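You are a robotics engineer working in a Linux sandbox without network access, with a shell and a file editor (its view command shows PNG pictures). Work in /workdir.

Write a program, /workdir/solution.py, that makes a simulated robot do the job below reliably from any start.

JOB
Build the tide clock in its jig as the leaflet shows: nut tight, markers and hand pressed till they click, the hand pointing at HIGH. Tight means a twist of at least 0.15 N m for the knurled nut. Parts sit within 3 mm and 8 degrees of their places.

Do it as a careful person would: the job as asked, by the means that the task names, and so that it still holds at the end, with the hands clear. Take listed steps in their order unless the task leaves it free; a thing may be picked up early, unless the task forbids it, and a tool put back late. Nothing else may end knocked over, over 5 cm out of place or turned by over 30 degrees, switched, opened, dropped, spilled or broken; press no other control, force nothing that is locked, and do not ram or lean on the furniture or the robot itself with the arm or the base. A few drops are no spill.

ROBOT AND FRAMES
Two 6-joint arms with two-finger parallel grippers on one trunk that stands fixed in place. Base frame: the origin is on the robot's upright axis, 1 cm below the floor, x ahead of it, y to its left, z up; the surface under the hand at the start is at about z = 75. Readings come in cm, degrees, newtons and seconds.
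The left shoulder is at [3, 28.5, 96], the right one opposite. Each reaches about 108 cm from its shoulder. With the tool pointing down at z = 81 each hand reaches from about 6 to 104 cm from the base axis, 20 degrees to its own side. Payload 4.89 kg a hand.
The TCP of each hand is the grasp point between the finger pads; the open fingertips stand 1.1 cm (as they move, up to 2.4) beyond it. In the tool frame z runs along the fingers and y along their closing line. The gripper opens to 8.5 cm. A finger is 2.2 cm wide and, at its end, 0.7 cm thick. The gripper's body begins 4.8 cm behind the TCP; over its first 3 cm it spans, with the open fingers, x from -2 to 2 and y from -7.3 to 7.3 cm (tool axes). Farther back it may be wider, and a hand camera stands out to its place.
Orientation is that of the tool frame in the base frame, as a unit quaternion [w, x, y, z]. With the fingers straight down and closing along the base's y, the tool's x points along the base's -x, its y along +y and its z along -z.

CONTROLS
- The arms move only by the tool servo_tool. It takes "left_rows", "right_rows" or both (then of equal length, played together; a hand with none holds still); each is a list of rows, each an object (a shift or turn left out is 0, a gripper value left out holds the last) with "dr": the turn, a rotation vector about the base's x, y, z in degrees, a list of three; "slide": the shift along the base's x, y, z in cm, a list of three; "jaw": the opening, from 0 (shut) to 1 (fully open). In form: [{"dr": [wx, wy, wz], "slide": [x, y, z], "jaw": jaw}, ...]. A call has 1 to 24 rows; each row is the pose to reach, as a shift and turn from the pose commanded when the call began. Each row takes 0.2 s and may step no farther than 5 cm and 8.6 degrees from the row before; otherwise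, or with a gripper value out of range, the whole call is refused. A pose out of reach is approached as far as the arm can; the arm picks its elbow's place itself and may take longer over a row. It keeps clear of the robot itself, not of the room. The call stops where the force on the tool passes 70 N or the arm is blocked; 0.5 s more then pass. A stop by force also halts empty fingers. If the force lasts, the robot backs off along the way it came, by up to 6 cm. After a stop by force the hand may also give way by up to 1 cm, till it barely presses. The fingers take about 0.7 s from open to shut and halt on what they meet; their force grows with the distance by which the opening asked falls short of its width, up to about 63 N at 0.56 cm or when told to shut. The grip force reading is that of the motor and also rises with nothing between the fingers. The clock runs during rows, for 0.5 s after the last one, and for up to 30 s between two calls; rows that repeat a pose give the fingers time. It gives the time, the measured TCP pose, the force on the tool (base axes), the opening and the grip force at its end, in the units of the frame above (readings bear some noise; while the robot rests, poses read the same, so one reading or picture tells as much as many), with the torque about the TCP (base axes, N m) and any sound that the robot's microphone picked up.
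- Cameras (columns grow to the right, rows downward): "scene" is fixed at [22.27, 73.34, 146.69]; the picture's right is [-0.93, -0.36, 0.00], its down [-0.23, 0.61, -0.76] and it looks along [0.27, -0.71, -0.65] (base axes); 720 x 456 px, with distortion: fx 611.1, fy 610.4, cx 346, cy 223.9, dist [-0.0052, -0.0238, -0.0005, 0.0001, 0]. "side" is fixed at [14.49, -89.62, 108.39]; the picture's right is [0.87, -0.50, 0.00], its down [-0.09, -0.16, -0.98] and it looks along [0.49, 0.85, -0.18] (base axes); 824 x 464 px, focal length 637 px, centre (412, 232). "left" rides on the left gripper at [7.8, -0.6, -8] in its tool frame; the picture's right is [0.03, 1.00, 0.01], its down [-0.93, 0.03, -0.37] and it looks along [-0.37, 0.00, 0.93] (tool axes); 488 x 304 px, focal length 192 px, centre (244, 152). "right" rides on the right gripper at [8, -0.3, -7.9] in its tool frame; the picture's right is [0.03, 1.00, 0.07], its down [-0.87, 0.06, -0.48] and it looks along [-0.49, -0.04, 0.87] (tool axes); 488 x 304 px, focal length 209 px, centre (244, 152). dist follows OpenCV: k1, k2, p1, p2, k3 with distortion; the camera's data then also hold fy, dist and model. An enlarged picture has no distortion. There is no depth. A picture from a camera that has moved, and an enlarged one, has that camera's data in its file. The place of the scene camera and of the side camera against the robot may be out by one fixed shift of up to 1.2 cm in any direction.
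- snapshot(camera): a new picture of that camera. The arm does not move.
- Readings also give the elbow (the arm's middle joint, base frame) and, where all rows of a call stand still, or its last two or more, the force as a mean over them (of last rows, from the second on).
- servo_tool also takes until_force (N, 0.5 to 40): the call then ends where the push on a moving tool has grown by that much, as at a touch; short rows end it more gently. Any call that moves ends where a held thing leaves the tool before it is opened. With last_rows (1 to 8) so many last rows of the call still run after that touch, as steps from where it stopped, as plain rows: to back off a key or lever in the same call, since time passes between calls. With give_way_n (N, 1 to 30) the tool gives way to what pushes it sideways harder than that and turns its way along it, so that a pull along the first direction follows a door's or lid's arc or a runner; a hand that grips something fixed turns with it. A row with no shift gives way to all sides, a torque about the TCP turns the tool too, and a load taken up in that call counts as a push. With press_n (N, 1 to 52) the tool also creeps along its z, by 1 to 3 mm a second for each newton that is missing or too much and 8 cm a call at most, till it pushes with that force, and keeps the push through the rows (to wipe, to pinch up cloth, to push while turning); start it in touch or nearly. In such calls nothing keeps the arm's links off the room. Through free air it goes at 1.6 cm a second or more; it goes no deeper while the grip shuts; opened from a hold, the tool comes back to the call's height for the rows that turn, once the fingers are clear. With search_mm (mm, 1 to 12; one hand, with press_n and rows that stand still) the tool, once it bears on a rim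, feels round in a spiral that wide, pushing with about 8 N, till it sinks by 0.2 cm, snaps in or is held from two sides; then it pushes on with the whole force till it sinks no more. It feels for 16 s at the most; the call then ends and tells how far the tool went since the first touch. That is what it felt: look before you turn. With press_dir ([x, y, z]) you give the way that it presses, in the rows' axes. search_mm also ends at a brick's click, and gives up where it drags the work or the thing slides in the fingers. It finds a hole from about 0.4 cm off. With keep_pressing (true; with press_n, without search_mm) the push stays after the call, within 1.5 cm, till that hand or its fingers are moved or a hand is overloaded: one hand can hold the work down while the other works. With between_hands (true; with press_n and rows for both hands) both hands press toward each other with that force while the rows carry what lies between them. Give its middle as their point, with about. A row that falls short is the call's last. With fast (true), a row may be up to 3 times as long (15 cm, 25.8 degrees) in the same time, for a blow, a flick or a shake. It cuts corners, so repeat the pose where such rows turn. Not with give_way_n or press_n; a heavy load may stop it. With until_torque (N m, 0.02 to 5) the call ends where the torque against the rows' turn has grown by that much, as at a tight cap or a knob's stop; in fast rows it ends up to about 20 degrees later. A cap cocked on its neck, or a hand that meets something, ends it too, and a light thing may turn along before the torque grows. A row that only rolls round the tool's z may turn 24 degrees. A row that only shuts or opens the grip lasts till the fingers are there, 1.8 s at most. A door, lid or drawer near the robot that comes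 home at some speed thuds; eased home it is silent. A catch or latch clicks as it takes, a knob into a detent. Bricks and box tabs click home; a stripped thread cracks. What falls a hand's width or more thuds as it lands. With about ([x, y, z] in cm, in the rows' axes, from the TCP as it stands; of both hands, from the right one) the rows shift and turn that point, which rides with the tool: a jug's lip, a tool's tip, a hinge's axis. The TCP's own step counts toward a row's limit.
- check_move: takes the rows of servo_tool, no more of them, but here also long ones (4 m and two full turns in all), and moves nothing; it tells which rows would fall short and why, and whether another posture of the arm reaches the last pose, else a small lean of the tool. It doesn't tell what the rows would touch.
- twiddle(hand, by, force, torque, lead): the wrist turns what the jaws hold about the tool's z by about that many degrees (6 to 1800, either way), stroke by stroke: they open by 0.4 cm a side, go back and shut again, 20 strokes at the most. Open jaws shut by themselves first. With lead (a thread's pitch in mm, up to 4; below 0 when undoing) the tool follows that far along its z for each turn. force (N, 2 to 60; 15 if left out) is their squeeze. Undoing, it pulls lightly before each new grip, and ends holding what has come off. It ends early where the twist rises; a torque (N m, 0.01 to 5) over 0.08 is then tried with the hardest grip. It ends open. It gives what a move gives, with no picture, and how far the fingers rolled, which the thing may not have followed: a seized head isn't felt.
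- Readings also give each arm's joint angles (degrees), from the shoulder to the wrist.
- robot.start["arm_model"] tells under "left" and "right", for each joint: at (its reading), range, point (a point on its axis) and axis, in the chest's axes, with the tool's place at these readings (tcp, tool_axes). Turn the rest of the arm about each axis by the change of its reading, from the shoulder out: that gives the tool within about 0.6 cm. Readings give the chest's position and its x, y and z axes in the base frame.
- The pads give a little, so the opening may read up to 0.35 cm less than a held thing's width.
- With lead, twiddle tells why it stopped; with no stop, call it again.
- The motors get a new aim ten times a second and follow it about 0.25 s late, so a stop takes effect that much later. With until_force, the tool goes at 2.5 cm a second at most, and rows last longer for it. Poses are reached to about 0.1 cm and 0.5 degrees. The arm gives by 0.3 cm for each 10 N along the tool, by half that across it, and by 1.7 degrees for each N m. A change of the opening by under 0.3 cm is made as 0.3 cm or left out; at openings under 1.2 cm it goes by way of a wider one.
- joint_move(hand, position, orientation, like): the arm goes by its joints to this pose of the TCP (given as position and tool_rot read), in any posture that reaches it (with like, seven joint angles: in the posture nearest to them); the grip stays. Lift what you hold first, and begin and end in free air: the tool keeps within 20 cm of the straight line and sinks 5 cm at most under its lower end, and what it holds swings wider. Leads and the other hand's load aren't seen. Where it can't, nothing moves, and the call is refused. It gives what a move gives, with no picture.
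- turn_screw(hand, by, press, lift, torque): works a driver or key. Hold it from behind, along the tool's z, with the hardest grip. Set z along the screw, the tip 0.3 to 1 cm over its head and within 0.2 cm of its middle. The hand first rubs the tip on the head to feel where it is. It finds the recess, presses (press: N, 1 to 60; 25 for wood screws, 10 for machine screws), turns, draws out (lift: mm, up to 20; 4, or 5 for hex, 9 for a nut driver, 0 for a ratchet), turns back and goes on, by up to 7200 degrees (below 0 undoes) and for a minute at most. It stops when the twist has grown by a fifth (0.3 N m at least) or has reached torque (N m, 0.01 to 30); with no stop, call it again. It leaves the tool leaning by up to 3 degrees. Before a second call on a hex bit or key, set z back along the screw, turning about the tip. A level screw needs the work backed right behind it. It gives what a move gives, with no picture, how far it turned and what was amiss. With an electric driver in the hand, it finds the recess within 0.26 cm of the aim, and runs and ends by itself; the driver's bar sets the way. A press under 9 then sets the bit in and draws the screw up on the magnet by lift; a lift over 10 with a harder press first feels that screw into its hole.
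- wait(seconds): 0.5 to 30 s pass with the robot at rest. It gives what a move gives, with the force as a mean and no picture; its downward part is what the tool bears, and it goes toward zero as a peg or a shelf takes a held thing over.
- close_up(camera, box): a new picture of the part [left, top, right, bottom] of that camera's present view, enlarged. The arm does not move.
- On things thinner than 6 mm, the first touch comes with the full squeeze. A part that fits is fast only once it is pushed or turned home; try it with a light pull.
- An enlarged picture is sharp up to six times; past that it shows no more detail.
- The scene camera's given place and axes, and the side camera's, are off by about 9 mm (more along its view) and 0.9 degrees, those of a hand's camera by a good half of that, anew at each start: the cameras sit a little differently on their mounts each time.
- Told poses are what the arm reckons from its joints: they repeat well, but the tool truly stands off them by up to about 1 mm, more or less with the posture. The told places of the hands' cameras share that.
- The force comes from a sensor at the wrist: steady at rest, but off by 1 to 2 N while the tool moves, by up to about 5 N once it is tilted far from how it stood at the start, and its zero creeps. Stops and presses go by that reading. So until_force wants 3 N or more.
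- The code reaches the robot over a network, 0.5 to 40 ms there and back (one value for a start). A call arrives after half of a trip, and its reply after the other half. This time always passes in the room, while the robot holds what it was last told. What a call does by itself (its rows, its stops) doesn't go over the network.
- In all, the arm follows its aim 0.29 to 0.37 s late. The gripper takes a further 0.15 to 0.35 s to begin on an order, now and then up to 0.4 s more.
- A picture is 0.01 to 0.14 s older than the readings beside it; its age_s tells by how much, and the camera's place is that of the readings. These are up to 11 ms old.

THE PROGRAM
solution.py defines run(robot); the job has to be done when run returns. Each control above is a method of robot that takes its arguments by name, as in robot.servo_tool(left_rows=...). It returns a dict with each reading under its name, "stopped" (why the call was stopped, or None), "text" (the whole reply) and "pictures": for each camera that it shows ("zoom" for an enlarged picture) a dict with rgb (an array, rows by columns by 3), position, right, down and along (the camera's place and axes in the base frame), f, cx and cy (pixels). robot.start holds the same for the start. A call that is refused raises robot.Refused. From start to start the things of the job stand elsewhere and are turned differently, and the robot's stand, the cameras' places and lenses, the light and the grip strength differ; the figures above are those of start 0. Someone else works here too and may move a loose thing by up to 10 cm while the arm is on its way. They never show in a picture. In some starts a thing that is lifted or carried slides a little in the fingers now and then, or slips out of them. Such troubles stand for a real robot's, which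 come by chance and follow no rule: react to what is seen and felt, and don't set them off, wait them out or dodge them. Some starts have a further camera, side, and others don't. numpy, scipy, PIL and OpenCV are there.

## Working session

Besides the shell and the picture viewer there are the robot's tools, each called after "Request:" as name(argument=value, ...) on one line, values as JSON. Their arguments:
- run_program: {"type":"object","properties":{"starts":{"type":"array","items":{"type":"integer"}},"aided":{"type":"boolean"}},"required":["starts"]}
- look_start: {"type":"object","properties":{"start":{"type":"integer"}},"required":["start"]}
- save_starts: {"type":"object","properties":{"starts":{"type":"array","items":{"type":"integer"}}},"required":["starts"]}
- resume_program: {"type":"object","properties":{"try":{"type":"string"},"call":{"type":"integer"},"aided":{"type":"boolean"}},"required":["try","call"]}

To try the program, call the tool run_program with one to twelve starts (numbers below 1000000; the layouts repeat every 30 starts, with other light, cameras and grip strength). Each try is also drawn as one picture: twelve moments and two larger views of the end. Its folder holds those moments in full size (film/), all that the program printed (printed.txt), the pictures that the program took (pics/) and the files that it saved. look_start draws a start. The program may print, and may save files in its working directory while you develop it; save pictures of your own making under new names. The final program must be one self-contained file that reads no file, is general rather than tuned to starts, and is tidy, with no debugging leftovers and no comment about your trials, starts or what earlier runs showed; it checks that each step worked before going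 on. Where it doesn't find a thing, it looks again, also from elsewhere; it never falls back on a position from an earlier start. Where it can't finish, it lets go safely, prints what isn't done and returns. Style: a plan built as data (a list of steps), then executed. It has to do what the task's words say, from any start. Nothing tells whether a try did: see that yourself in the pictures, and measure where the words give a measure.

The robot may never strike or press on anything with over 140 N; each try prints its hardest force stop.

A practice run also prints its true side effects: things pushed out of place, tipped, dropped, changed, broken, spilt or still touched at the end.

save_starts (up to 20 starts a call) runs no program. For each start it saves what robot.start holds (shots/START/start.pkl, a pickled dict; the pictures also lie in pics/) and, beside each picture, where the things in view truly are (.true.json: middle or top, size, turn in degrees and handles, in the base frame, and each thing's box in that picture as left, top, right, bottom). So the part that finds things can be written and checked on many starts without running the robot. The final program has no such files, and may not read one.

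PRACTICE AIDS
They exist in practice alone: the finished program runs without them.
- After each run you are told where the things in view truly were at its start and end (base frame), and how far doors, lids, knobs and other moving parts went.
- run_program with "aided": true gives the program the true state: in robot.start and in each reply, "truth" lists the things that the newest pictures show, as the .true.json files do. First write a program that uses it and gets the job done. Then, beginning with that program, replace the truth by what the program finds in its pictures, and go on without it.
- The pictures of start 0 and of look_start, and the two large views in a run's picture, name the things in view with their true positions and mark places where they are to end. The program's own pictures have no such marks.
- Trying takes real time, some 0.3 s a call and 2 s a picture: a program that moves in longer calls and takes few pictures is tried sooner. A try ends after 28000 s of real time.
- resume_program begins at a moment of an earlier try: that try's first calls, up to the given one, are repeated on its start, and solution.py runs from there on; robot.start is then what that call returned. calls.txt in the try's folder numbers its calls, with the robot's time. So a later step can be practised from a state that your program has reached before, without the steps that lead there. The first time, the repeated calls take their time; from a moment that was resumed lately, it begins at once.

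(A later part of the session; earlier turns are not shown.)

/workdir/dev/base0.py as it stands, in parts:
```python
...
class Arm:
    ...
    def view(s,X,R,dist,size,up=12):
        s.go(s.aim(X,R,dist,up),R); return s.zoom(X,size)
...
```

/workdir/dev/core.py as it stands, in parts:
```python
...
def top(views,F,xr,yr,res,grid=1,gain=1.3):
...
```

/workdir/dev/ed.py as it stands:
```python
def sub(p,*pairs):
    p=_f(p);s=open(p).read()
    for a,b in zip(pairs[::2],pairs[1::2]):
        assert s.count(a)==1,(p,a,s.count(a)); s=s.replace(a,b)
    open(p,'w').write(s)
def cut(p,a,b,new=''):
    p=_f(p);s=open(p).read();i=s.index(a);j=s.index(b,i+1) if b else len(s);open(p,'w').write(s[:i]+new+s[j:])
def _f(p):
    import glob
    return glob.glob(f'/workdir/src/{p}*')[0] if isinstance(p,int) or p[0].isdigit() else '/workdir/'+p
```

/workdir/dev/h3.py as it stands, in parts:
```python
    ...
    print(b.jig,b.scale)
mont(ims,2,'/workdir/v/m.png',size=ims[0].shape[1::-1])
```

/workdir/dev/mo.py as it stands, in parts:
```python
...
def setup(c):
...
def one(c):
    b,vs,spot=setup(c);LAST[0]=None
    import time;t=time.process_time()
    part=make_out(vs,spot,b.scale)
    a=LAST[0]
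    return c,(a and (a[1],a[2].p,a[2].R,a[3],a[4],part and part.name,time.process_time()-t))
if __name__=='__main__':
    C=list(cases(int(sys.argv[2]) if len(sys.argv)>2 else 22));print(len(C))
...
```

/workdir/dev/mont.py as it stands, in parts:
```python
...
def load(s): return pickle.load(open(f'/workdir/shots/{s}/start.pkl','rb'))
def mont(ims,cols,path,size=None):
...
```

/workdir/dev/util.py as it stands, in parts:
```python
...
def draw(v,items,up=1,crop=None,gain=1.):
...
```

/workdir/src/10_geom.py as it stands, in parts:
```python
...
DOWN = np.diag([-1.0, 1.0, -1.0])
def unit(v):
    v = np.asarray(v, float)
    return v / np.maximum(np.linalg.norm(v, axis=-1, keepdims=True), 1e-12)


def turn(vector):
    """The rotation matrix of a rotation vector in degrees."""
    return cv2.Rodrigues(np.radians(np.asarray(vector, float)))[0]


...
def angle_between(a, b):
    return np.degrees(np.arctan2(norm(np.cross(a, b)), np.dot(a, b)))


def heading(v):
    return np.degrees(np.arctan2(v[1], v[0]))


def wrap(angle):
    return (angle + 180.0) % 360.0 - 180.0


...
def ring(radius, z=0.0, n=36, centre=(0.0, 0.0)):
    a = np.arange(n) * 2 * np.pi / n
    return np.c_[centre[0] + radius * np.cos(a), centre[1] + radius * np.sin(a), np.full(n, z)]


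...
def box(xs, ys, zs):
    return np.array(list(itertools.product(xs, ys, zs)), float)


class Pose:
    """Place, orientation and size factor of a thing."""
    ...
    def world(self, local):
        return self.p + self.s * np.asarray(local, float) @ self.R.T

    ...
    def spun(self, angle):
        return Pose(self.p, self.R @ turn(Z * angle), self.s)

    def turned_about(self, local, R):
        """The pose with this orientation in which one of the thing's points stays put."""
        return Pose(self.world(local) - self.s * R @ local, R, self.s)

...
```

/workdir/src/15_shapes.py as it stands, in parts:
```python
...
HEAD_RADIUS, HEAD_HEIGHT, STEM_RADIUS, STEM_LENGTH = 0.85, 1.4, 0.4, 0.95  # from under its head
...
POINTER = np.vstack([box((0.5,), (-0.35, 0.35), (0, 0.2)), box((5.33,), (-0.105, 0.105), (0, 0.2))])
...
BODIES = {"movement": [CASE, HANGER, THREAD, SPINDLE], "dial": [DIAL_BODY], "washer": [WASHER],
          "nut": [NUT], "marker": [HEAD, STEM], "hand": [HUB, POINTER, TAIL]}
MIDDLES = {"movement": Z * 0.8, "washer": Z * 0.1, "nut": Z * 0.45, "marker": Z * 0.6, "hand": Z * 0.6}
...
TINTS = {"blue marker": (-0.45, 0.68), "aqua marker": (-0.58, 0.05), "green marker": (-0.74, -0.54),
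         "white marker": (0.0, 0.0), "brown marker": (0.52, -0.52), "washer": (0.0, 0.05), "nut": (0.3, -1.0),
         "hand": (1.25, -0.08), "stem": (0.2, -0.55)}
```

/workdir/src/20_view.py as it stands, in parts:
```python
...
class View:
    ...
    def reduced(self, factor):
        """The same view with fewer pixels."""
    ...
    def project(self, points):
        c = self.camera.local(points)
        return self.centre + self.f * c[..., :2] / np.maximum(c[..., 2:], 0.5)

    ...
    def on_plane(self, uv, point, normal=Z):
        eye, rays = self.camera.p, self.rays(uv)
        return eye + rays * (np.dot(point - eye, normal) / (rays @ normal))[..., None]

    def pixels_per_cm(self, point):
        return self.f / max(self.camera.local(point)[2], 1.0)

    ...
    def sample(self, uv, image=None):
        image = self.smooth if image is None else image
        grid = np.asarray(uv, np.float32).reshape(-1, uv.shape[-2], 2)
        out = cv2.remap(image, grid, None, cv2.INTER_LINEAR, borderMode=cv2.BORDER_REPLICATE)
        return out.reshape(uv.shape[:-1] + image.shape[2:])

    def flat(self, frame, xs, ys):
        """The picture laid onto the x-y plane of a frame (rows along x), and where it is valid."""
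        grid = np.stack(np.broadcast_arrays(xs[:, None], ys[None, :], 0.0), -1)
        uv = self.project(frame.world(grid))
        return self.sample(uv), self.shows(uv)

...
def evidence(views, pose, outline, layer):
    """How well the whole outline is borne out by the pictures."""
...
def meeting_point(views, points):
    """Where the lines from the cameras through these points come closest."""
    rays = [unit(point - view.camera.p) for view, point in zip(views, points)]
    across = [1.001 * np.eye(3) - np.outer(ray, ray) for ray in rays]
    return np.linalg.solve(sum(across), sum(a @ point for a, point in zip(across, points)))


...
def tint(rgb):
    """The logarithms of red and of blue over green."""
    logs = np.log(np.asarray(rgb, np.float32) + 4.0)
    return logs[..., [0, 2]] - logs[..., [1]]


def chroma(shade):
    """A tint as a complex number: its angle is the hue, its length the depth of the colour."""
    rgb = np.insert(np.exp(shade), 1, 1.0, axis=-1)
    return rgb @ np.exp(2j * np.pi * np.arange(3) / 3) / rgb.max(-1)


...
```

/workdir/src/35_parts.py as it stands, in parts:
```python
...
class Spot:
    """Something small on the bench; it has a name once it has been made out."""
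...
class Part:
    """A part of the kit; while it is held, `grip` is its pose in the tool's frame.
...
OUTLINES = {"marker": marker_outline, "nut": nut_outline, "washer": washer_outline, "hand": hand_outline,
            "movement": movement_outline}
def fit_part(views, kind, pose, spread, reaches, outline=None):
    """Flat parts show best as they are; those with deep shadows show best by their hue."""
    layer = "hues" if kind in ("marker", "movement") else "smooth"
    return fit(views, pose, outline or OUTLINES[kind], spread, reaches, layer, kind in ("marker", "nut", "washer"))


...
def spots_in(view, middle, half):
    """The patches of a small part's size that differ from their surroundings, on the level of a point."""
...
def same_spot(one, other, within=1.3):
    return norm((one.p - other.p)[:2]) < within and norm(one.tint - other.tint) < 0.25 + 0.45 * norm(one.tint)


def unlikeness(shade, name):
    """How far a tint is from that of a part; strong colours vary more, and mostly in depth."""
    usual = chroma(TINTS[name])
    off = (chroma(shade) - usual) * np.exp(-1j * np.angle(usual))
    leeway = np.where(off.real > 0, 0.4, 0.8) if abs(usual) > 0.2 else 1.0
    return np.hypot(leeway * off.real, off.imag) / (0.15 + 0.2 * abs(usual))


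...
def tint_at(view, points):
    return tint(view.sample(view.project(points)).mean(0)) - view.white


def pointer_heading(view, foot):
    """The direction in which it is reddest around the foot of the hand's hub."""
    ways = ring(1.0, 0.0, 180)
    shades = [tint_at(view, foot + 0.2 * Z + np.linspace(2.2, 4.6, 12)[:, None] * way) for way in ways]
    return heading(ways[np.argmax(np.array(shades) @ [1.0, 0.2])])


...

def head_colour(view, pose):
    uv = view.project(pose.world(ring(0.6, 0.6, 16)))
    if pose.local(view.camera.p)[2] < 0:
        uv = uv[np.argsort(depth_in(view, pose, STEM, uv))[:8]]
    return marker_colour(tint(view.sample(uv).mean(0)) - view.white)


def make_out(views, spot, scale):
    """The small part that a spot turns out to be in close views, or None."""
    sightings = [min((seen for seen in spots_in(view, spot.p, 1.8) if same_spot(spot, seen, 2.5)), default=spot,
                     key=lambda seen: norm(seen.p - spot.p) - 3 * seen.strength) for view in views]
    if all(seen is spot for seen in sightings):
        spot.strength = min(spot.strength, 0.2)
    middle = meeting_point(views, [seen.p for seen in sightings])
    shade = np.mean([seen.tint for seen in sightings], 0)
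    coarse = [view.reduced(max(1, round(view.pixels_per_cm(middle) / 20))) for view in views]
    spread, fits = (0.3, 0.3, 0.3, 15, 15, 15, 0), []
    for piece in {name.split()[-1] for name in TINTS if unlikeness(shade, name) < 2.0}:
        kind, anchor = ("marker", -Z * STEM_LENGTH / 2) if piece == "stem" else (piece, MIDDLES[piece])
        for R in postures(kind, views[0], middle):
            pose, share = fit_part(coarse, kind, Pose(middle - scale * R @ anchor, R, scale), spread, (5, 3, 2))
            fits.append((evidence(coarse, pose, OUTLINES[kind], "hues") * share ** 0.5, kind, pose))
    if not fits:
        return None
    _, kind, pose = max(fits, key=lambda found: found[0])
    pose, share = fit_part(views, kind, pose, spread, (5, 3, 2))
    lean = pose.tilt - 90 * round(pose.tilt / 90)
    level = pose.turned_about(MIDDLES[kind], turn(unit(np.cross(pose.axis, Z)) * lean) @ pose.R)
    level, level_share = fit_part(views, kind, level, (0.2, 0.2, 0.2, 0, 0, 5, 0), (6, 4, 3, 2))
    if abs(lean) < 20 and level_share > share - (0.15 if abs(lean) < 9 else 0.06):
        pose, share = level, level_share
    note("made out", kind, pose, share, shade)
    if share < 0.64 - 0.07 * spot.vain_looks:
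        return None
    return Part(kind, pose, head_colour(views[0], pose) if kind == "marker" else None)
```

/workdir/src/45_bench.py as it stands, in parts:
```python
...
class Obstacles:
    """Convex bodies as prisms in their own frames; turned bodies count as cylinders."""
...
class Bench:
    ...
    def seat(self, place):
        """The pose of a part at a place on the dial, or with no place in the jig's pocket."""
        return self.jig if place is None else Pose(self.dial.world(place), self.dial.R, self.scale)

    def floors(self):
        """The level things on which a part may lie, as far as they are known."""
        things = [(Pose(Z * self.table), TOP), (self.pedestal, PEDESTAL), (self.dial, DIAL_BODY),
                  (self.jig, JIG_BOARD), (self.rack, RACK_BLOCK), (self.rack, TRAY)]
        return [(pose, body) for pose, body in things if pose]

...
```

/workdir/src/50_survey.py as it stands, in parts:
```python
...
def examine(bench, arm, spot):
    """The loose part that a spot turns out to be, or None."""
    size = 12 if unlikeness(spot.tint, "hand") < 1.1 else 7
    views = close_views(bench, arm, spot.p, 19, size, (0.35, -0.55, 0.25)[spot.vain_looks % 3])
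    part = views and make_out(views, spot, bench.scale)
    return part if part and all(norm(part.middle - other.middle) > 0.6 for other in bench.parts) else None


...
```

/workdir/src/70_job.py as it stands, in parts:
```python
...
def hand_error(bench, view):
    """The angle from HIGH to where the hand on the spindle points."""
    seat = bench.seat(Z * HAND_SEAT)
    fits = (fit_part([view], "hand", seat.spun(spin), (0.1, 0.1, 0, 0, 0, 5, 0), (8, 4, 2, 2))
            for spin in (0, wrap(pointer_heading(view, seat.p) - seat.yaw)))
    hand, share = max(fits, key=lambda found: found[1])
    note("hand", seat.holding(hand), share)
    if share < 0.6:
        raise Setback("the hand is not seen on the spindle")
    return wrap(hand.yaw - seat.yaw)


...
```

```bash
cd /workdir/dev && cat > k9.py <<'EOF'
exec(open('/workdir/dev/core.py').read())
import pickle
R=pickle.load(open('mo_old.pkl','rb'))
D={}
for c,r in R:
    if r and r[5]:
        kind,p,Rm,share,shade,name,t=r
        D.setdefault(name,[]).append((round(float(unlikeness(shade,name)),2),round(share,2),round(Pose(p,Rm).tilt),c[0],c[2]))
for k,v in D.items():
    v.sort();print(k,len(v),'med',v[len(v)//2][0],[tuple(map(str,x)) for x in v[-3:]]); print('    tilts',sorted(collections.Counter(10*round(x[2]/10) for x in v).items()))
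    print('    low',[tuple(map(str,x)) for x in sorted(v,key=lambda x:x[1])[:3]])
print([ (c[0],c[2],r[5],round(r[3],2)) for c,r in R if r and r[5] and 'marker' in r[5] and abs(Pose(r[1],r[2]).tilt-90)>50])
EOF
python k9.py
```

```text
nut 48 med 0.24 [('0.41', '0.87', '0', '022.41', '224'), ('0.51', '0.65', '87', '033.70', '1500'), ('1.97', '0.75', '0', '030.69', '205')]
    tilts [(0, 47), (90, 1)]
    low [('0.51', '0.65', '87', '033.70', '1500'), ('1.97', '0.75', '0', '030.69', '205'), ('0.41', '0.83', '0', '022.41', '197')]
green marker 110 med 0.24 [('2.04', '0.99', '90', '030.69', '1156'), ('2.05', '0.95', '90', '030.69', '655'), ('2.12', '0.93', '90', '030.69', '1647')]
    tilts [(0, 3), (90, 102), (110, 1), (150, 1), (160, 1), (180, 2)]
    low [('0.47', '0.64', '149', '022.45', '657'), ('0.19', '0.77', '90', '025.51', '553'), ('0.14', '0.78', '90', '029.87', '627')]
aqua marker 139 med 0.22 [('2.46', '0.88', '90', '030.69', '1637'), ('2.46', '0.9', '90', '030.69', '413'), ('2.47', '0.83', '90', '030.69', '905')]
    tilts [(0, 3), (90, 133), (120, 2), (130, 1)]
    low [('0.26', '0.74', '90', '029.68', '487'), ('0.26', '0.77', '90', '029.68', '474'), ('0.34', '0.79', '90', '025.53', '603')]
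hand 51 med 0.27 [('0.6', '0.86', '0', '022.41', '657'), ('0.61', '0.87', '0', '022.41', '712'), ('0.61', '0.88', '0', '022.41', '642')]
    tilts [(0, 43), (90, 1), (140, 1), (180, 6)]
    low [('0.13', '0.66', '138', '025.51', '640'), ('0.07', '0.67', '90', '033.64', '780'), ('0.35', '0.79', '0', '025.58', '804')]
white marker 104 med 0.12 [('0.39', '0.95', '90', '033.45', '370'), ('0.44', '1.0', '90', '022.45', '332'), ('0.56', '1.0', '90', '025.56', '338')]
    tilts [(60, 1), (90, 103)]
    low [('0.05', '0.66', '58', '033.69', '312'), ('0.11', '0.75', '90', '030.69', '211'), ('0.11', '0.75', '90', '030.69', '1595')]
brown marker 12 med 0.3 [('0.35', '0.98', '0', '033.45', '408'), ('0.38', '0.79', '0', '033.70', '372'), ('0.41', '0.71', '0', '033.67', '374')]
    tilts [(0, 4), (90, 8)]
    low [('0.41', '0.71', '0', '033.67', '374'), ('0.19', '0.78', '0', '033.69', '385'), ('0.38', '0.79', '0', '033.70', '372')]
washer 12 med 0.3 [('0.31', '0.79', '0', '030.64', '234'), ('0.87', '0.87', '0', '030.67', '301'), ('0.87', '0.88', '0', '030.67', '245')]
    tilts [(0, 12)]
    low [('0.3', '0.74', '0', '030.64', '263'), ('0.31', '0.75', '0', '030.64', '248'), ('0.3', '0.77', '0', '030.64', '291')]
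[('022.45', 657, 'green marker', np.float64(0.64)), ('022.50', 434, 'green marker', np.float64(0.98)), ('025.52', 441, 'green marker', np.float64(0.97)), ('025.58', 519, 'green marker', np.float64(0.92)), ('029.60', 562, 'aqua marker', np.float64(0.95)), ('029.60', 587, 'aqua marker', np.float64(1.0)), ('029.86', 598, 'green marker', np.float64(0.89)), ('033.45', 408, 'brown marker', np.float64(0.98)), ('033.45', 678, 'aqua marker', np.float64(1.0)), ('033.45', 864, 'green marker', np.float64(1.0)), ('033.45', 934, 'green marker', np.float64(1.0)), ('033.67', 374, 'brown marker', np.float64(0.71)), ('033.69', 385, 'brown marker', np.float64(0.78)), ('033.70', 372, 'brown marker', np.float64(0.79))]
```

```bash
cd /workdir/dev && cat > e41.py <<'EOF'
from ed import *
cut(35,'def pointer_heading','def head_colour','''def hub_and_tip(view, near):
    """Where the slim red thing by this point is thickest, and its far end, both on the point's level."""
    cell = 0.06
    steps = np.arange(-8.0, 8.0, cell)
    image, valid = view.flat(Pose(near), steps, steps)
    labels, count = ndimage.label((unlikeness(tint(image) - view.white, "hand") < 0.68) & valid, np.ones((3, 3)))
    depth = cell * ndimage.distance_transform_edt(ndimage.binary_fill_holes(labels))
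    depth *= (ndimage.maximum(depth, labels, np.arange(count + 1)) < 1.2)[labels]
    hub = np.argwhere(depth >= 0.9 * depth.max())
    body = np.argwhere(labels == labels.flat[(depth * (labels > 0)).argmax()])
    ends = np.median(hub, 0), body[norm(body - hub[0], axis=1).argmax()]
    return [near + [*(steps[0] + cell * end), 0] for end in ends]


def hand_postures(views, near, scale):
    """The poses in which the clock's hand may be lying near a point."""
    hubs, tips = np.swapaxes([hub_and_tip(view, near) for view in views], 0, 1)
    middle, longest = meeting_point(views, hubs), norm(tips - hubs, axis=1).argmax()
    for roll in range(0, 360, 30):
        pointer = turn(X * roll) @ (POINTER[-4:].mean(0) - MIDDLES["hand"])
        way = views[longest].on_plane(views[longest].project(tips[longest]), middle + pointer - 0.2 * Z) - middle
        R = turn(Z * (heading(way) - heading(pointer))) @ turn(X * roll)
        yield Pose(middle - scale * R @ MIDDLES["hand"], R, scale)


def postures(piece, views, middle, scale):
    """The poses in which a part may be lying, of which this piece shows at a point."""
    if piece == "hand":
        return hand_postures(views, middle, scale)
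    tilts = {"nut": (0, 90), "washer": (0,)}.get(piece, (0, 65, 90, 120, 180))
    turns = [turn(Z * yaw) @ turn(Y * tilt) for tilt in tilts for yaw in range(0, 360, 30 if tilt % 180 else 360)]
    return [Pose(middle - scale * R @ MIDDLES.get(piece, -Z * STEM_LENGTH / 2), R, scale) for R in turns]


''')
sub(35,'''    for piece in {name.split()[-1] for name in TINTS if unlikeness(shade, name) < 2.0}:
        kind, anchor = ("marker", -Z * STEM_LENGTH / 2) if piece == "stem" else (piece, MIDDLES[piece])
        for R in postures(kind, views[0], middle):
            pose, share = fit_part(coarse, kind, Pose(middle - scale * R @ anchor, R, scale), spread, (5, 3, 2))
''','''    for piece in {name.split()[-1] for name in TINTS if unlikeness(shade, name) < 1.5}:
        kind = "marker" if piece == "stem" else piece
        for guess in postures(piece, views, middle, scale):
            pose, share = fit_part(coarse, kind, guess, spread, (5, 3, 2))
''','''    note("made out",''','''    if kind == "marker" and pose.tilt < 30:
        headstand = fit_part(views, kind, pose.turned_about(MIDDLES[kind], DOWN), spread, (8, 5, 3, 2))
        note("headstand", share, *headstand)
        pose, share = headstand if headstand[1] > 0.75 else (pose, share)
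    note("made out",''')
sub(70,'''    fits = (fit_part([view], "hand", seat.spun(spin), (0.1, 0.1, 0, 0, 0, 5, 0), (8, 4, 2, 2))
            for spin in (0, wrap(pointer_heading(view, seat.p) - seat.yaw)))''','''    _, tip = hub_and_tip(view, seat.p)
    fits = (fit_part([view], "hand", seat.spun(spin), (0.1, 0.1, 0, 0, 0, 5, 0), (8, 4, 2, 2))
            for spin in (0, heading(tip - seat.p) - seat.yaw))''')
EOF
python e41.py; cat > k10.py <<'EOF'
exec(open('/workdir/dev/mo.py').read().split("if __name__")[0])
R=pickle.load(open('mo_old.pkl','rb'))
_n=note
def note(*a):
    _n(*a)
    if a[0]=='headstand': print('     ',*a)
ims=[]
for c,r in R:
    if sys.argv[1]=='m': sel=r and r[0]=='marker' and r[3]>0.5 and abs(Pose(r[1],r[2]).tilt-90)>25
    else: sel=unlikeness(np.array(c[4]),'hand')<0.8
    if not sel: continue
    _,q=one(c)
    if not q: print(c[:3],'none'); continue
    P=Pose(q[1],q[2]);O=Pose(r[1],r[2])
    if sys.argv[1]=='m' or q[3]<0.75 or norm(P.p-O.p)>0.1 or abs(q[3]-r[3])>0.05:
        print(c[0],c[2],r[0],O,round(r[3],2),'->',q[0],P,round(q[3],2),round(q[6],1))
        b,vs,spot=setup(c);P.s=b.scale
        for v in vs:
            im=cv2.resize(draw(v,[(P,OUTLINES[q[0]](v,P))],2 if sys.argv[1]=='m' else 1,(P.world(MIDDLES[q[0]]),4 if sys.argv[1]=='m' else 12)),(175,175),interpolation=cv2.INTER_AREA);cv2.putText(im,f'{c[0]} {c[2]}',(3,12),0,.4,(255,255,0),1);ims.append(im)
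mont(ims[:64],8,'/workdir/v/m.png',size=(175,175))
EOF
python k10.py m
```

```text
022.45 657 marker <[ 52.93 -18.16  74.91] axis86.9 tilt149.2> 0.64 -> marker <[ 52.93 -18.16  74.91] axis86.9 tilt149.2> 0.64 0.5
022.50 434 marker <[ 56.54 -14.59  74.79] yaw-180.0 tilt180.0> 0.98 -> marker <[ 56.54 -14.59  74.79] yaw-180.0 tilt180.0> 0.98 0.4
      headstand 0.9679144385026738 <[ 54.91 -22.69  76.79] yaw-179.8 tilt173.4> 0.608540925266904
025.52 441 marker <[ 54.87 -22.67  75.85] yaw0.0 tilt0.0> 0.97 -> marker <[ 54.87 -22.67  75.85] yaw0.0 tilt0.0> 0.97 0.5
      headstand 0.9177215189873418 <[48.18 -2.41 75.62] yaw180.0 tilt178.1> 0.6443514644351465
025.58 519 marker <[48.19 -2.41 74.68] yaw-0.0 tilt0.0> 0.92 -> marker <[48.19 -2.41 74.68] yaw-0.0 tilt0.0> 0.92 0.5
025.58 563 marker <[57.88  4.71 74.24] axis-36.7 tilt119.0> 0.98 -> marker <[57.88  4.71 74.24] axis-36.7 tilt119.0> 0.98 0.4
      headstand 0.9506172839506173 <[ 63.4  -18.88  77.39] yaw-179.8 tilt172.6> 0.6056910569105691
029.60 562 marker <[ 63.37 -18.84  76.54] yaw0.0 tilt0.0> 0.95 -> marker <[ 63.37 -18.84  76.54] yaw0.0 tilt0.0> 0.95 0.5
      headstand 1.0 <[ 66.86 -23.92  77.43] yaw179.9 tilt175.5> 0.639344262295082
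029.60 587 marker <[ 66.88 -23.9   76.57] yaw0.0 tilt0.0> 1.0 -> marker <[ 66.88 -23.9   76.57] yaw0.0 tilt0.0> 1.0 0.5
029.68 535 marker <[ 45.6  -17.53  74.64] axis-127.1 tilt121.5> 0.92 -> marker <[ 45.6  -17.53  74.64] axis-127.1 tilt121.5> 0.92 0.5
029.68 549 marker <[ 45.58 -17.49  74.73] axis-102.0 tilt132.7> 0.97 -> marker <[ 45.58 -17.49  74.73] axis-102.0 tilt132.7> 0.97 0.5
029.86 598 marker <[ 76.34 -24.93  75.22] yaw180.0 tilt180.0> 0.89 -> marker <[ 76.34 -24.93  75.22] yaw180.0 tilt180.0> 0.89 0.5
030.69 783 marker <[50.73 43.91 74.02] axis164.6 tilt52.5> 0.53 -> marker <[50.68 43.64 74.04] axis0.1 tilt120.4> 0.43 0.5
030.69 1445 marker <[45.56 42.96 73.81] axis52.4 tilt122.5> 0.53 -> marker <[46.   42.86 74.39] axis-142.6 tilt127.1> 0.42 0.5
      headstand 0.9801980198019802 <[ 50.54 -26.64  76.2 ] yaw179.9 tilt174.2> 0.5947712418300654
033.45 408 marker <[ 50.49 -26.66  75.25] yaw0.0 tilt0.0> 0.98 -> marker <[ 50.49 -26.66  75.25] yaw0.0 tilt0.0> 0.98 1.2
      headstand 1.0 <[ 55.23 -26.23  76.31] yaw180.0 tilt178.2> 0.6666666666666666
033.45 678 marker <[ 55.24 -26.22  75.35] yaw-0.0 tilt0.0> 1.0 -> marker <[ 55.24 -26.22  75.35] yaw-0.0 tilt0.0> 1.0 0.5
033.45 864 marker <[ 52.89 -18.13  75.1 ] axis77.4 tilt158.2> 1.0 -> marker <[ 52.89 -18.13  75.1 ] axis77.4 tilt158.2> 1.0 0.5
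      headstand 1.0 <[ 45.66 -27.22  76.26] yaw180.0 tilt177.8> 0.6929133858267716
033.45 934 marker <[ 45.68 -27.21  75.3 ] yaw0.0 tilt0.0> 1.0 -> marker <[ 45.68 -27.21  75.3 ] yaw0.0 tilt0.0> 1.0 0.5
      headstand 0.7064220183486238 <[51.7   6.13 79.7 ] yaw180.0 tilt179.3> 0.4523809523809524
033.67 374 marker <[51.69  6.12 78.69] yaw0.0 tilt0.0> 0.71 -> marker <[51.69  6.12 78.69] yaw0.0 tilt0.0> 0.71 1.3
033.69 312 marker <[53.59 -8.71 75.04] axis-167.3 tilt57.8> 0.66 -> marker <[53.59 -8.71 75.04] axis-167.3 tilt57.8> 0.66 0.4
      headstand 0.78 <[ 49.08 -11.6   74.54] yaw-180.0 tilt178.6> 0.7516339869281046
033.69 385 marker <[ 49.08 -11.59  73.63] yaw-0.0 tilt0.0> 0.78 -> marker <[ 49.08 -11.6   74.54] yaw-180.0 tilt178.6> 0.75 1.2
      headstand 0.7884615384615384 <[56.23  3.28 80.05] yaw179.9 tilt172.4> 0.5806451612903226
033.70 372 marker <[56.23  3.34 79.11] yaw0.1 tilt0.0> 0.79 -> marker <[56.23  3.34 79.11] yaw0.1 tilt0.0> 0.79 1.2
033.70 1039 marker <[57.54  6.57 77.59] yaw1.5 tilt18.9> 0.51 -> hand <[57.45  7.1  78.74] axis-107.1 tilt90.0> 0.93 0.8
033.70 1057 marker <[57.3   6.87 77.73] yaw0.3 tilt17.0> 0.51 -> hand <[57.44  7.08 78.8 ] axis-107.1 tilt90.0> 0.94 0.8
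033.70 1425 marker <[57.22  6.96 77.91] axis-91.5 tilt21.1> 0.51 -> hand <[57.41  7.09 78.79] axis-107.0 tilt90.0> 0.92 0.8
033.70 1467 marker <[56.89  7.17 78.29] axis-61.8 tilt42.4> 0.52 -> hand <[57.41  7.09 78.81] axis-107.2 tilt90.0> 0.94 0.8
033.70 1749 marker <[57.32  6.83 77.73] yaw-0.6 tilt13.7> 0.62 -> hand <[57.42  7.08 78.85] axis-107.0 tilt90.0> 0.94 0.8
```

View /workdir/v/m.png

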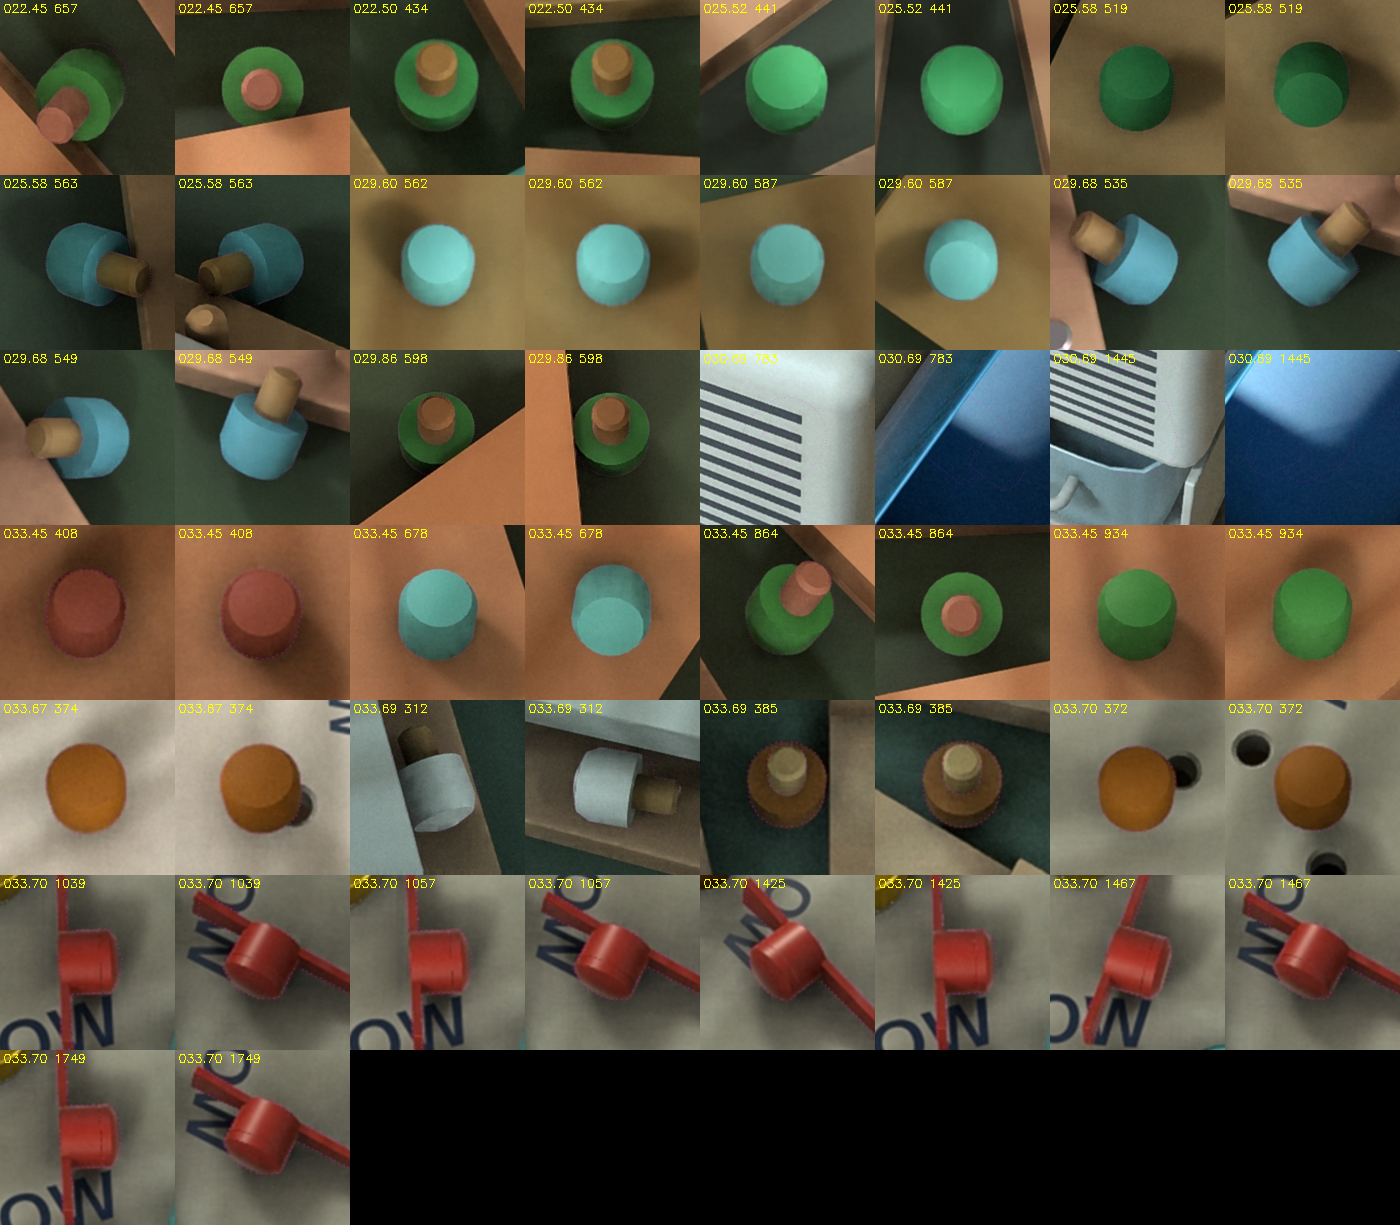

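```bash
cd /workdir/dev && python - <<'EOF'
from ed import *
sub(35,'headstand[1] > 0.75 else','headstand[1] > 0.85 * share else')
EOF
python k10.py h | awk 'NR<=14 || !/^033.70/' | cut -c1-170
```

```text
022.42 679 nut <[ 37.51 -28.97  75.19] axis165.6 tilt86.7> 0.5 -> hand <[ 34.88 -33.83  75.6 ] axis-128.0 tilt25.3> 0.49 0.4
022.42 685 nut <[ 37.61 -29.15  75.06] axis171.3 tilt78.1> 0.34 -> hand <[ 35.12 -34.6   74.22] yaw158.3 tilt0.0> 0.94 0.4
022.46 605 hand <[ 45.35 -25.7   74.5 ] yaw-176.0 tilt0.0> 0.0 -> hand <[ 51.9  -29.7   74.28] yaw76.3 tilt0.0> 0.94 0.4
022.46 611 hand <[ 45.4  -25.32  74.63] axis-95.0 tilt46.6> 0.06 -> hand <[ 51.86 -29.7   74.35] yaw76.3 tilt0.0> 0.95 0.3
025.43 662 hand <[ 42.44 -24.9   74.21] yaw-108.3 tilt4.3> 0.92 -> marker <[ 42.62 -25.58  74.39] axis108.1 tilt57.0> 0.5 0.7
025.44 630 nut <[ 43.57 -14.44  75.32] axis-90.9 tilt90.0> 0.54 -> hand <[ 44.1  -14.91  74.09] yaw-4.7 tilt0.0> 0.91 0.8
025.44 636 nut <[ 42.48 -14.48  74.14] axis-88.9 tilt90.0> 0.4 -> hand <[ 44.08 -14.92  74.18] yaw-4.7 tilt0.0> 0.91 0.8
025.51 634 hand <[ 38.38 -28.54  75.17] axis-22.7 tilt139.7> 0.62 -> hand <[ 38.79 -28.86  73.67] yaw-126.8 tilt0.0> 0.93 0.8
025.51 640 hand <[ 38.31 -28.63  75.14] axis-24.0 tilt137.5> 0.66 -> hand <[ 38.8  -28.86  73.68] yaw-126.7 tilt0.0> 0.92 0.8
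025.58 790 nut <[ 28.33 -25.19  73.06] axis8.8 tilt94.9> 0.48 -> hand <[ 29.13 -26.67  73.04] yaw-73.1 tilt0.0> 0.92 1.2
029.60 279 hand <[51.58 -4.26 75.02] yaw-171.4 tilt0.0> 0.86 -> hand <[51.63 -4.25 75.22] yaw-171.4 tilt180.0> 0.85 0.7
029.68 630 hand <[ 33.49 -24.88  74.02] axis-5.5 tilt134.7> 0.32 -> hand <[ 33.47 -26.1   73.48] yaw-98.5 tilt0.0> 0.9 0.7
      headstand 0.9801980198019802 <[ 50.54 -26.64  76.2 ] yaw179.9 tilt174.2> 0.5947712418300654
033.45 989 nut <[ 44.73 -17.3   73.82] axis83.7 tilt90.0> 0.5 -> hand <[ 45.41 -16.84  74.95] yaw-0.3 tilt180.0> 0.92 0.7
033.45 998 hand <[ 44.08 -16.09  74.94] axis-93.4 tilt90.0> 0.4 -> hand <[ 45.24 -16.84  74.8 ] yaw-0.4 tilt0.0> 0.81 0.8
033.45 1004 nut <[ 47.6  -17.34  74.92] axis87.1 tilt95.0> 0.5 -> hand <[ 45.39 -16.81  74.98] yaw-0.3 tilt180.0> 0.92 1.2
033.45 1021 hand <[ 45.44 -16.76  75.13] axis88.1 tilt155.0> 0.24 -> hand <[ 49.27 -17.24  74.95] yaw-0.9 tilt180.0> 0.9 0.7
033.45 1030 marker <[ 48.08 -17.23  75.18] axis-3.5 tilt90.0> 0.4 -> hand <[ 49.27 -17.24  74.94] yaw-0.9 tilt180.0> 0.91 0.8
033.45 1036 nut <[ 51.53 -17.78  74.83] axis86.0 tilt100.6> 0.46 -> hand <[ 49.26 -17.2   74.98] yaw-0.9 tilt180.0> 0.91 1.2
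033.45 1042 marker <[ 48.55 -17.25  74.74] axis-1.4 tilt109.0> 0.5 -> hand <[ 49.1  -17.24  75.  ] yaw-1.0 tilt180.0> 0.84 0.8
033.45 1051 nut <[ 51.57 -17.84  74.79] axis86.1 tilt107.9> 0.5 -> hand <[ 49.26 -17.21  75.02] yaw-1.0 tilt180.0> 0.9 1.2
033.45 1085 hand <[ 49.18 -17.21  75.  ] yaw-2.2 tilt180.0> 0.82 -> hand <[ 49.25 -17.22  74.99] yaw-2.1 tilt180.0> 0.89 0.7
033.64 780 hand <[ 56.94 -29.39  75.36] axis100.8 tilt90.0> 0.67 -> hand <[ 56.89 -29.35  75.35] axis97.6 tilt90.0> 0.66 0.7
033.64 793 hand <[ 56.55 -29.38  74.79] axis78.6 tilt55.9> 0.6 -> hand <[ 56.58 -29.43  74.97] axis83.0 tilt55.2> 0.66 0.7
033.64 802 hand <[ 56.6  -29.25  74.73] axis83.9 tilt32.6> 0.62 -> hand <[ 56.48 -29.59  75.19] axis75.4 tilt90.0> 0.7 0.7
033.64 816 hand <[ 56.45 -28.36  74.94] axis-42.3 tilt30.9> 0.12 -> hand <[ 54.55 -32.32  74.26] yaw93.0 tilt0.0> 0.95 0.4
```

```bash
cd /workdir/dev && cat > k11.py <<'EOF'
exec(open('/workdir/dev/mo.py').read().split("if __name__")[0])
R=pickle.load(open('mo_old.pkl','rb'))
ims=[];seen=set()
for c,r in R:
    if not (r and r[5]=='hand' and c[0] not in seen): continue
    seen.add(c[0]);b,vs,spot=setup(c);P=Pose(r[1],r[2],b.scale)
    out=[]
    for v in vs:
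        pts=P.world([[0,0,1.3],[1.5,0,.2],[3,0,.2],[4.5,0,.2]])
        col=chroma(tint(v.sample(v.project(pts)))-v.white)
        out+=[f'{abs(x):.2f}/{np.angle(x,True):+.0f}' for x in col]
    col=chroma(tint(vs[0].smooth)-vs[0].white);w=(np.abs(col)>0.3)&(np.abs(np.angle(col,True)-28)<20)
    print(c[0],c[2],*out,'wood',(np.median(np.abs(col[w])).round(2),np.percentile(np.angle(col[w],True),[3,50]).round()) if w.mean()>0.03 else '')
EOF
python k11.py | sed 's/np.float64//;s/array//'
```

```text
022.41 642 0.74/+13 0.86/+13 0.88/+13 0.87/+13 0.86/+14 0.83/+14 0.83/+14 0.85/+15 wood ((0.39), ([14., 34.]))
022.42 667 0.63/-2 0.64/-2 0.68/-1 0.70/-0 0.63/-2 0.65/-0 0.63/-1 0.60/-2 wood ((0.34), ([21., 26.]))
022.45 725 0.68/-0 0.70/-0 0.75/+0 0.67/-1 0.69/-1 0.66/-1 0.61/-2 0.69/-0 wood ((0.4), ([25., 28.]))
022.46 593 0.77/-7 0.77/-7 0.77/-7 0.77/-6 0.77/-6 0.75/-7 0.75/-7 0.74/-6 wood 
022.47 322 0.70/-1 0.78/+1 0.75/+1 0.78/+2 0.71/-0 0.74/+1 0.71/+0 0.69/+1 wood ((0.39), ([18., 28.]))
022.48 630 0.67/-2 0.70/-2 0.69/-2 0.65/-2 0.70/-2 0.68/-3 0.73/-2 0.74/-1 wood ((0.32), ([27., 31.]))
022.49 605 0.70/+5 0.68/+6 0.70/+5 0.69/+5 0.67/+5 0.69/+6 0.71/+6 0.69/+5 wood 
022.50 661 0.70/-8 0.70/-8 0.63/-11 0.70/-8 0.68/-7 0.71/-7 0.66/-9 0.71/-6 wood ((0.35), ([18., 22.]))
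025.43 662 0.71/-4 0.74/-4 0.72/-4 0.69/-4 0.69/-4 0.71/-4 0.73/-4 0.73/-3 wood ((0.45), ([ 9., 26.]))
025.44 642 0.73/+3 0.71/+3 0.73/+4 0.71/+4 0.72/+4 0.72/+5 0.75/+5 0.75/+4 wood ((0.41), ([34., 37.]))
025.51 640 0.75/+3 0.74/+2 0.73/+2 0.71/+2 0.64/+1 0.19/+163 0.19/+159 0.13/+151 wood ((0.36), ([28., 30.]))
025.52 599 0.70/+4 0.68/+3 0.67/+3 0.69/+3 0.69/+4 0.73/+5 0.72/+5 0.71/+5 wood ((0.33), ([14., 27.]))
025.53 634 0.78/+12 0.76/+12 0.75/+11 0.77/+12 0.72/+11 0.80/+13 0.79/+12 0.76/+11 wood ((0.39), ([13., 40.]))
025.54 622 0.70/+8 0.60/+6 0.61/+6 0.67/+8 0.71/+9 0.61/+6 0.68/+9 0.71/+10 wood ((0.34), ([18., 28.]))
025.55 631 0.73/-11 0.74/-11 0.74/-11 0.73/-10 0.69/-12 0.68/-12 0.68/-12 0.65/-10 wood ((0.37), ([23., 26.]))
025.58 804 0.67/+9 0.62/+8 0.64/+7 0.67/+8 0.66/+8 0.63/+9 0.65/+9 0.63/+9 wood 
025.59 682 0.73/+10 0.73/+11 0.72/+10 0.64/+10 0.71/+10 0.73/+11 0.73/+11 0.70/+11 wood ((0.37), ([11., 32.]))
028.57 625 0.68/+0 0.74/+1 0.67/-1 0.74/+1 0.67/-1 0.72/+1 0.70/+1 0.67/+0 wood ((0.4), ([31., 34.]))
029.60 279 0.49/-8 0.63/-7 0.55/-8 0.54/-7 0.57/-7 0.55/-7 0.57/-7 0.56/-6 wood ((0.37), ([26., 37.]))
029.62 651 0.68/+10 0.77/+11 0.77/+12 0.77/+11 0.72/+11 0.65/+10 0.66/+9 0.68/+10 wood ((0.33), ([11., 34.]))
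029.63 669 0.82/+12 0.81/+12 0.86/+14 0.85/+13 0.79/+12 0.79/+12 0.83/+12 0.85/+13 wood 
029.64 639 0.75/-1 0.79/-1 0.78/-1 0.75/-1 0.75/-1 0.75/-1 0.73/-1 0.70/-2 wood ((0.34), ([24., 26.]))
029.67 892 0.66/+3 0.58/+1 0.61/+1 0.49/-3 0.68/+5 0.57/+1 0.65/+2 0.64/+3 wood ((0.35), ([31., 35.]))
029.68 636 0.72/-10 0.73/-11 0.73/-11 0.73/-10 0.69/-11 0.72/-11 0.73/-10 0.74/-10 wood 
029.69 610 0.65/-2 0.68/-2 0.67/-2 0.69/-2 0.63/-3 0.64/-2 0.63/-4 0.63/-2 wood ((0.33), ([20., 23.]))
029.70 629 0.65/+0 0.70/+1 0.70/+1 0.63/-2 0.67/+1 0.69/+2 0.68/+2 0.66/+2 wood ((0.41), ([36., 38.]))
029.86 645 0.62/-2 0.67/-2 0.73/+0 0.67/-2 0.67/-1 0.71/+1 0.69/+0 0.63/-2 wood ((0.37), ([22., 25.]))
029.87 659 0.63/-10 0.70/-9 0.64/-10 0.69/-9 0.62/-10 0.67/-9 0.64/-9 0.61/-9 wood ((0.32), ([28., 31.]))
033.45 968 0.71/-0 0.74/-0 0.73/+0 0.73/+0 0.68/-0 0.63/-2 0.61/-1 0.68/-0 wood ((0.41), ([25., 28.]))
033.64 759 0.75/-1 0.79/-0 0.78/-1 0.78/-1 0.74/-1 0.75/-2 0.73/-2 0.64/-1 wood ((0.33), ([24., 26.]))
033.67 1070 0.65/+4 0.57/+1 0.61/+2 0.50/-1 0.67/+4 0.59/+1 0.66/+3 0.69/+3 wood ((0.35), ([31., 35.]))
033.70 837 0.65/+0 0.73/+2 0.69/+1 0.68/+1 0.63/+0 0.68/+3 0.68/+2 0.65/+3 wood ((0.42), ([15., 38.]))
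```

```bash
cd /workdir/dev && cat > e42.py <<'EOF'
from ed import *
cut(35,'def hub_and_tip','def hand_postures','''def hub_and_tip(view, spot):
    """Where the slim thing of a spot's hue is thickest, and its far end, both on the spot's level."""
    cell = 0.06
    steps = np.arange(-8.0, 8.0, cell)
    image, valid = view.flat(Pose(spot.p), steps, steps)
    colour = chroma(tint(image) - view.white)
    red = ndimage.binary_fill_holes((np.abs(np.angle(colour / chroma(spot.tint), True)) < 11) & (np.abs(colour) > 0.42))
    depth = cell * ndimage.distance_transform_edt(red & valid)
    depth *= ~ndimage.maximum_filter(depth > 1.2, round(3.0 / cell))
    labels, offsets = ndimage.label(depth, np.ones((3, 3)))[0].ravel(), box(steps, steps, (0,))
    own = labels == labels[np.argmin(norm(offsets, axis=1) + 99 * (depth.ravel() < 0.35))]
    hub = np.median(offsets[own & (depth.ravel() >= 0.9 * depth.ravel()[own].max())], 0)
    return spot.p + hub, spot.p + offsets[own][norm(offsets[own] - hub, axis=1).argmax()]


''')
sub(35,'''def hand_postures(views, near, scale):
    """The poses in which the clock's hand may be lying near a point."""
    hubs, tips = np.swapaxes([hub_and_tip(view, near)''','''def hand_postures(views, spot, scale):
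    """The poses in which the clock's hand may be lying at a spot."""
    hubs, tips = np.swapaxes([hub_and_tip(view, spot)''',
'''def postures(piece, views, middle, scale):
    """The poses in which a part may be lying, of which this piece shows at a point."""
    if piece == "hand":
        return hand_postures(views, middle, scale)''','''def postures(piece, views, spot, scale):
    """The poses in which a part may be lying, of which this piece shows as the spot."""
    if piece == "hand":
        return hand_postures(views, spot, scale)''','Pose(middle - scale * R @ MIDDLES.get','Pose(spot.p - scale * R @ MIDDLES.get')
cut(35,'def make_out',None,'''def footing(floors, kind, pose):
    """How well a part at this pose rests on the surface below it: 1 at the best, 0 where it would be sunk in."""
    gap = pose.world(BODIES[kind][0])[:, 2].min() - floors.top(pose.world(MIDDLES[kind]) + 0.8 * Z)
    return np.interp(gap, (-1.0, -0.45, 0.45, 0.9), (0.0, 1.0, 1.0, 0.88))


def make_out(views, spot, floors, scale):
    """The small part that a spot turns out to be in close views, or None."""
    sightings = [min((seen for seen in spots_in(view, spot.p, 1.8) if same_spot(spot, seen, 2.5)), default=spot,
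                     key=lambda seen: norm(seen.p - spot.p) - 3 * seen.strength) for view in views]
    if all(seen is spot for seen in sightings):
        spot.strength = min(spot.strength, 0.2)
    places, shades = zip(*((seen.p, seen.tint) for seen in sightings))
    seen = Spot(meeting_point(views, places), np.mean(shades, 0), spot.strength)
    coarse = [view.reduced(max(1, round(view.pixels_per_cm(seen.p) / 20))) for view in views]
    spread, fits = (0.3, 0.3, 0.3, 15, 15, 15, 0), []
    for piece in {name.split()[-1] for name in TINTS if unlikeness(seen.tint, name) < 1.5}:
        kind = "marker" if piece == "stem" else piece
        for guess in postures(piece, views, seen, scale):
            pose, share = fit_part(coarse, kind, guess, spread, (5, 3, 2))
            score = evidence(coarse, pose, OUTLINES[kind], "hues") * share ** 0.5 * footing(floors, kind, pose)
            fits.append((score, kind, pose))
    if not fits:
        return None
    _, kind, pose = max(fits, key=lambda found: found[0])
    pose, share = fit_part(views, kind, pose, spread, (5, 3, 2))
    lean = pose.tilt - 90 * round(pose.tilt / 90)
    level = pose.turned_about(MIDDLES[kind], turn(unit(np.cross(pose.axis, Z)) * lean) @ pose.R)
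    level, level_share = fit_part(views, kind, level, (0.2, 0.2, 0.2, 0, 0, 5, 0), (6, 4, 3, 2))
    if abs(lean) < 20 and level_share > share - (0.15 if abs(lean) < 9 else 0.06):
        pose, share = level, level_share
    if kind == "marker" and pose.tilt < 30:
        headstand = fit_part(views, kind, pose.turned_about(MIDDLES[kind], DOWN), spread, (8, 5, 3, 2))
        note("headstand", share, *headstand)
        pose, share = headstand if headstand[1] > 0.85 * share else (pose, share)
    note("made out", kind, pose, share, seen.tint)
    if share < 0.64 - 0.07 * spot.vain_looks:
        return None
    return Part(kind, pose, head_colour(views[0], pose) if kind == "marker" else None)


''')
sub(50,'make_out(views, spot, bench.scale)','make_out(views, spot, Obstacles(bench.floors()), bench.scale)')
sub(70,'hub_and_tip(view, seat.p)','hub_and_tip(view, Spot(seat.p, tint_at(view, seat.world(ring(0.3, 1.0))), 1.0))')
sub('dev/mo.py','make_out(vs,spot,b.scale)','make_out(vs,spot,Obstacles(b.floors()),b.scale)')
EOF
python e42.py; cat > k12.py <<'EOF'
exec(open('/workdir/dev/core.py').read())
import pickle,sys
A,B=(pickle.load(open(f'mo_{t}.pkl','rb')) for t in sys.argv[1:3])
B={c[:3]:r for c,r in B};n=0
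for c,r in A:
    q=B[c[:3]]
    a,b=(x and x[5] for x in (r,q))
    if not a and not b: continue
    P,Q=(x and Pose(x[1],x[2]) for x in (r,q))
    if a==b and norm(P.p-Q.p)<0.12 and angle_between(P.axis,Q.axis)<6: n+=1;continue
    if not a and b=='hand' and q[3]>0.85: continue
    print(c[0],c[2],a,P,r and round(r[3],2),'->',b,Q,q and round(q[3],2))
print(n,'same; max time',max(r[6] for r in B.values() if r))
EOF
time OMP_NUM_THREADS=1 OPENBLAS_NUM_THREADS=1 python mo.py new 22; python k12.py old new
```

```text
775
025.51 640 hand <[ 38.31 -28.63  75.14] axis-24.0 tilt137.5> 0.66 -> hand <[ 38.8  -28.86  73.68] yaw-126.7 tilt0.0> 0.92
030.69 205 nut <[53.65 -0.8  76.72] yaw0.1 tilt0.0> 0.75 -> washer <[53.68 -0.8  77.46] yaw0.1 tilt0.0> 0.66
033.45 1042 None <[ 48.55 -17.25  74.74] axis-1.4 tilt109.0> 0.5 -> hand <[ 49.27 -17.25  74.98] yaw-0.9 tilt180.0> 0.8
033.64 793 None <[ 56.55 -29.38  74.79] axis78.6 tilt55.9> 0.6 -> hand <[ 56.49 -29.55  75.28] axis75.9 tilt90.0> 0.66
033.64 802 None <[ 56.6  -29.25  74.73] axis83.9 tilt32.6> 0.62 -> hand <[ 56.54 -29.75  74.87] axis72.6 tilt90.0> 0.66
033.69 385 brown marker <[ 49.08 -11.59  73.63] yaw-0.0 tilt0.0> 0.78 -> brown marker <[ 49.08 -11.6   74.54] yaw-180.0 tilt178.6> 0.75
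473 same; max time 1.487381039000013
real	4m58.610s
user	9m43.877s
sys	0m3.602s
```

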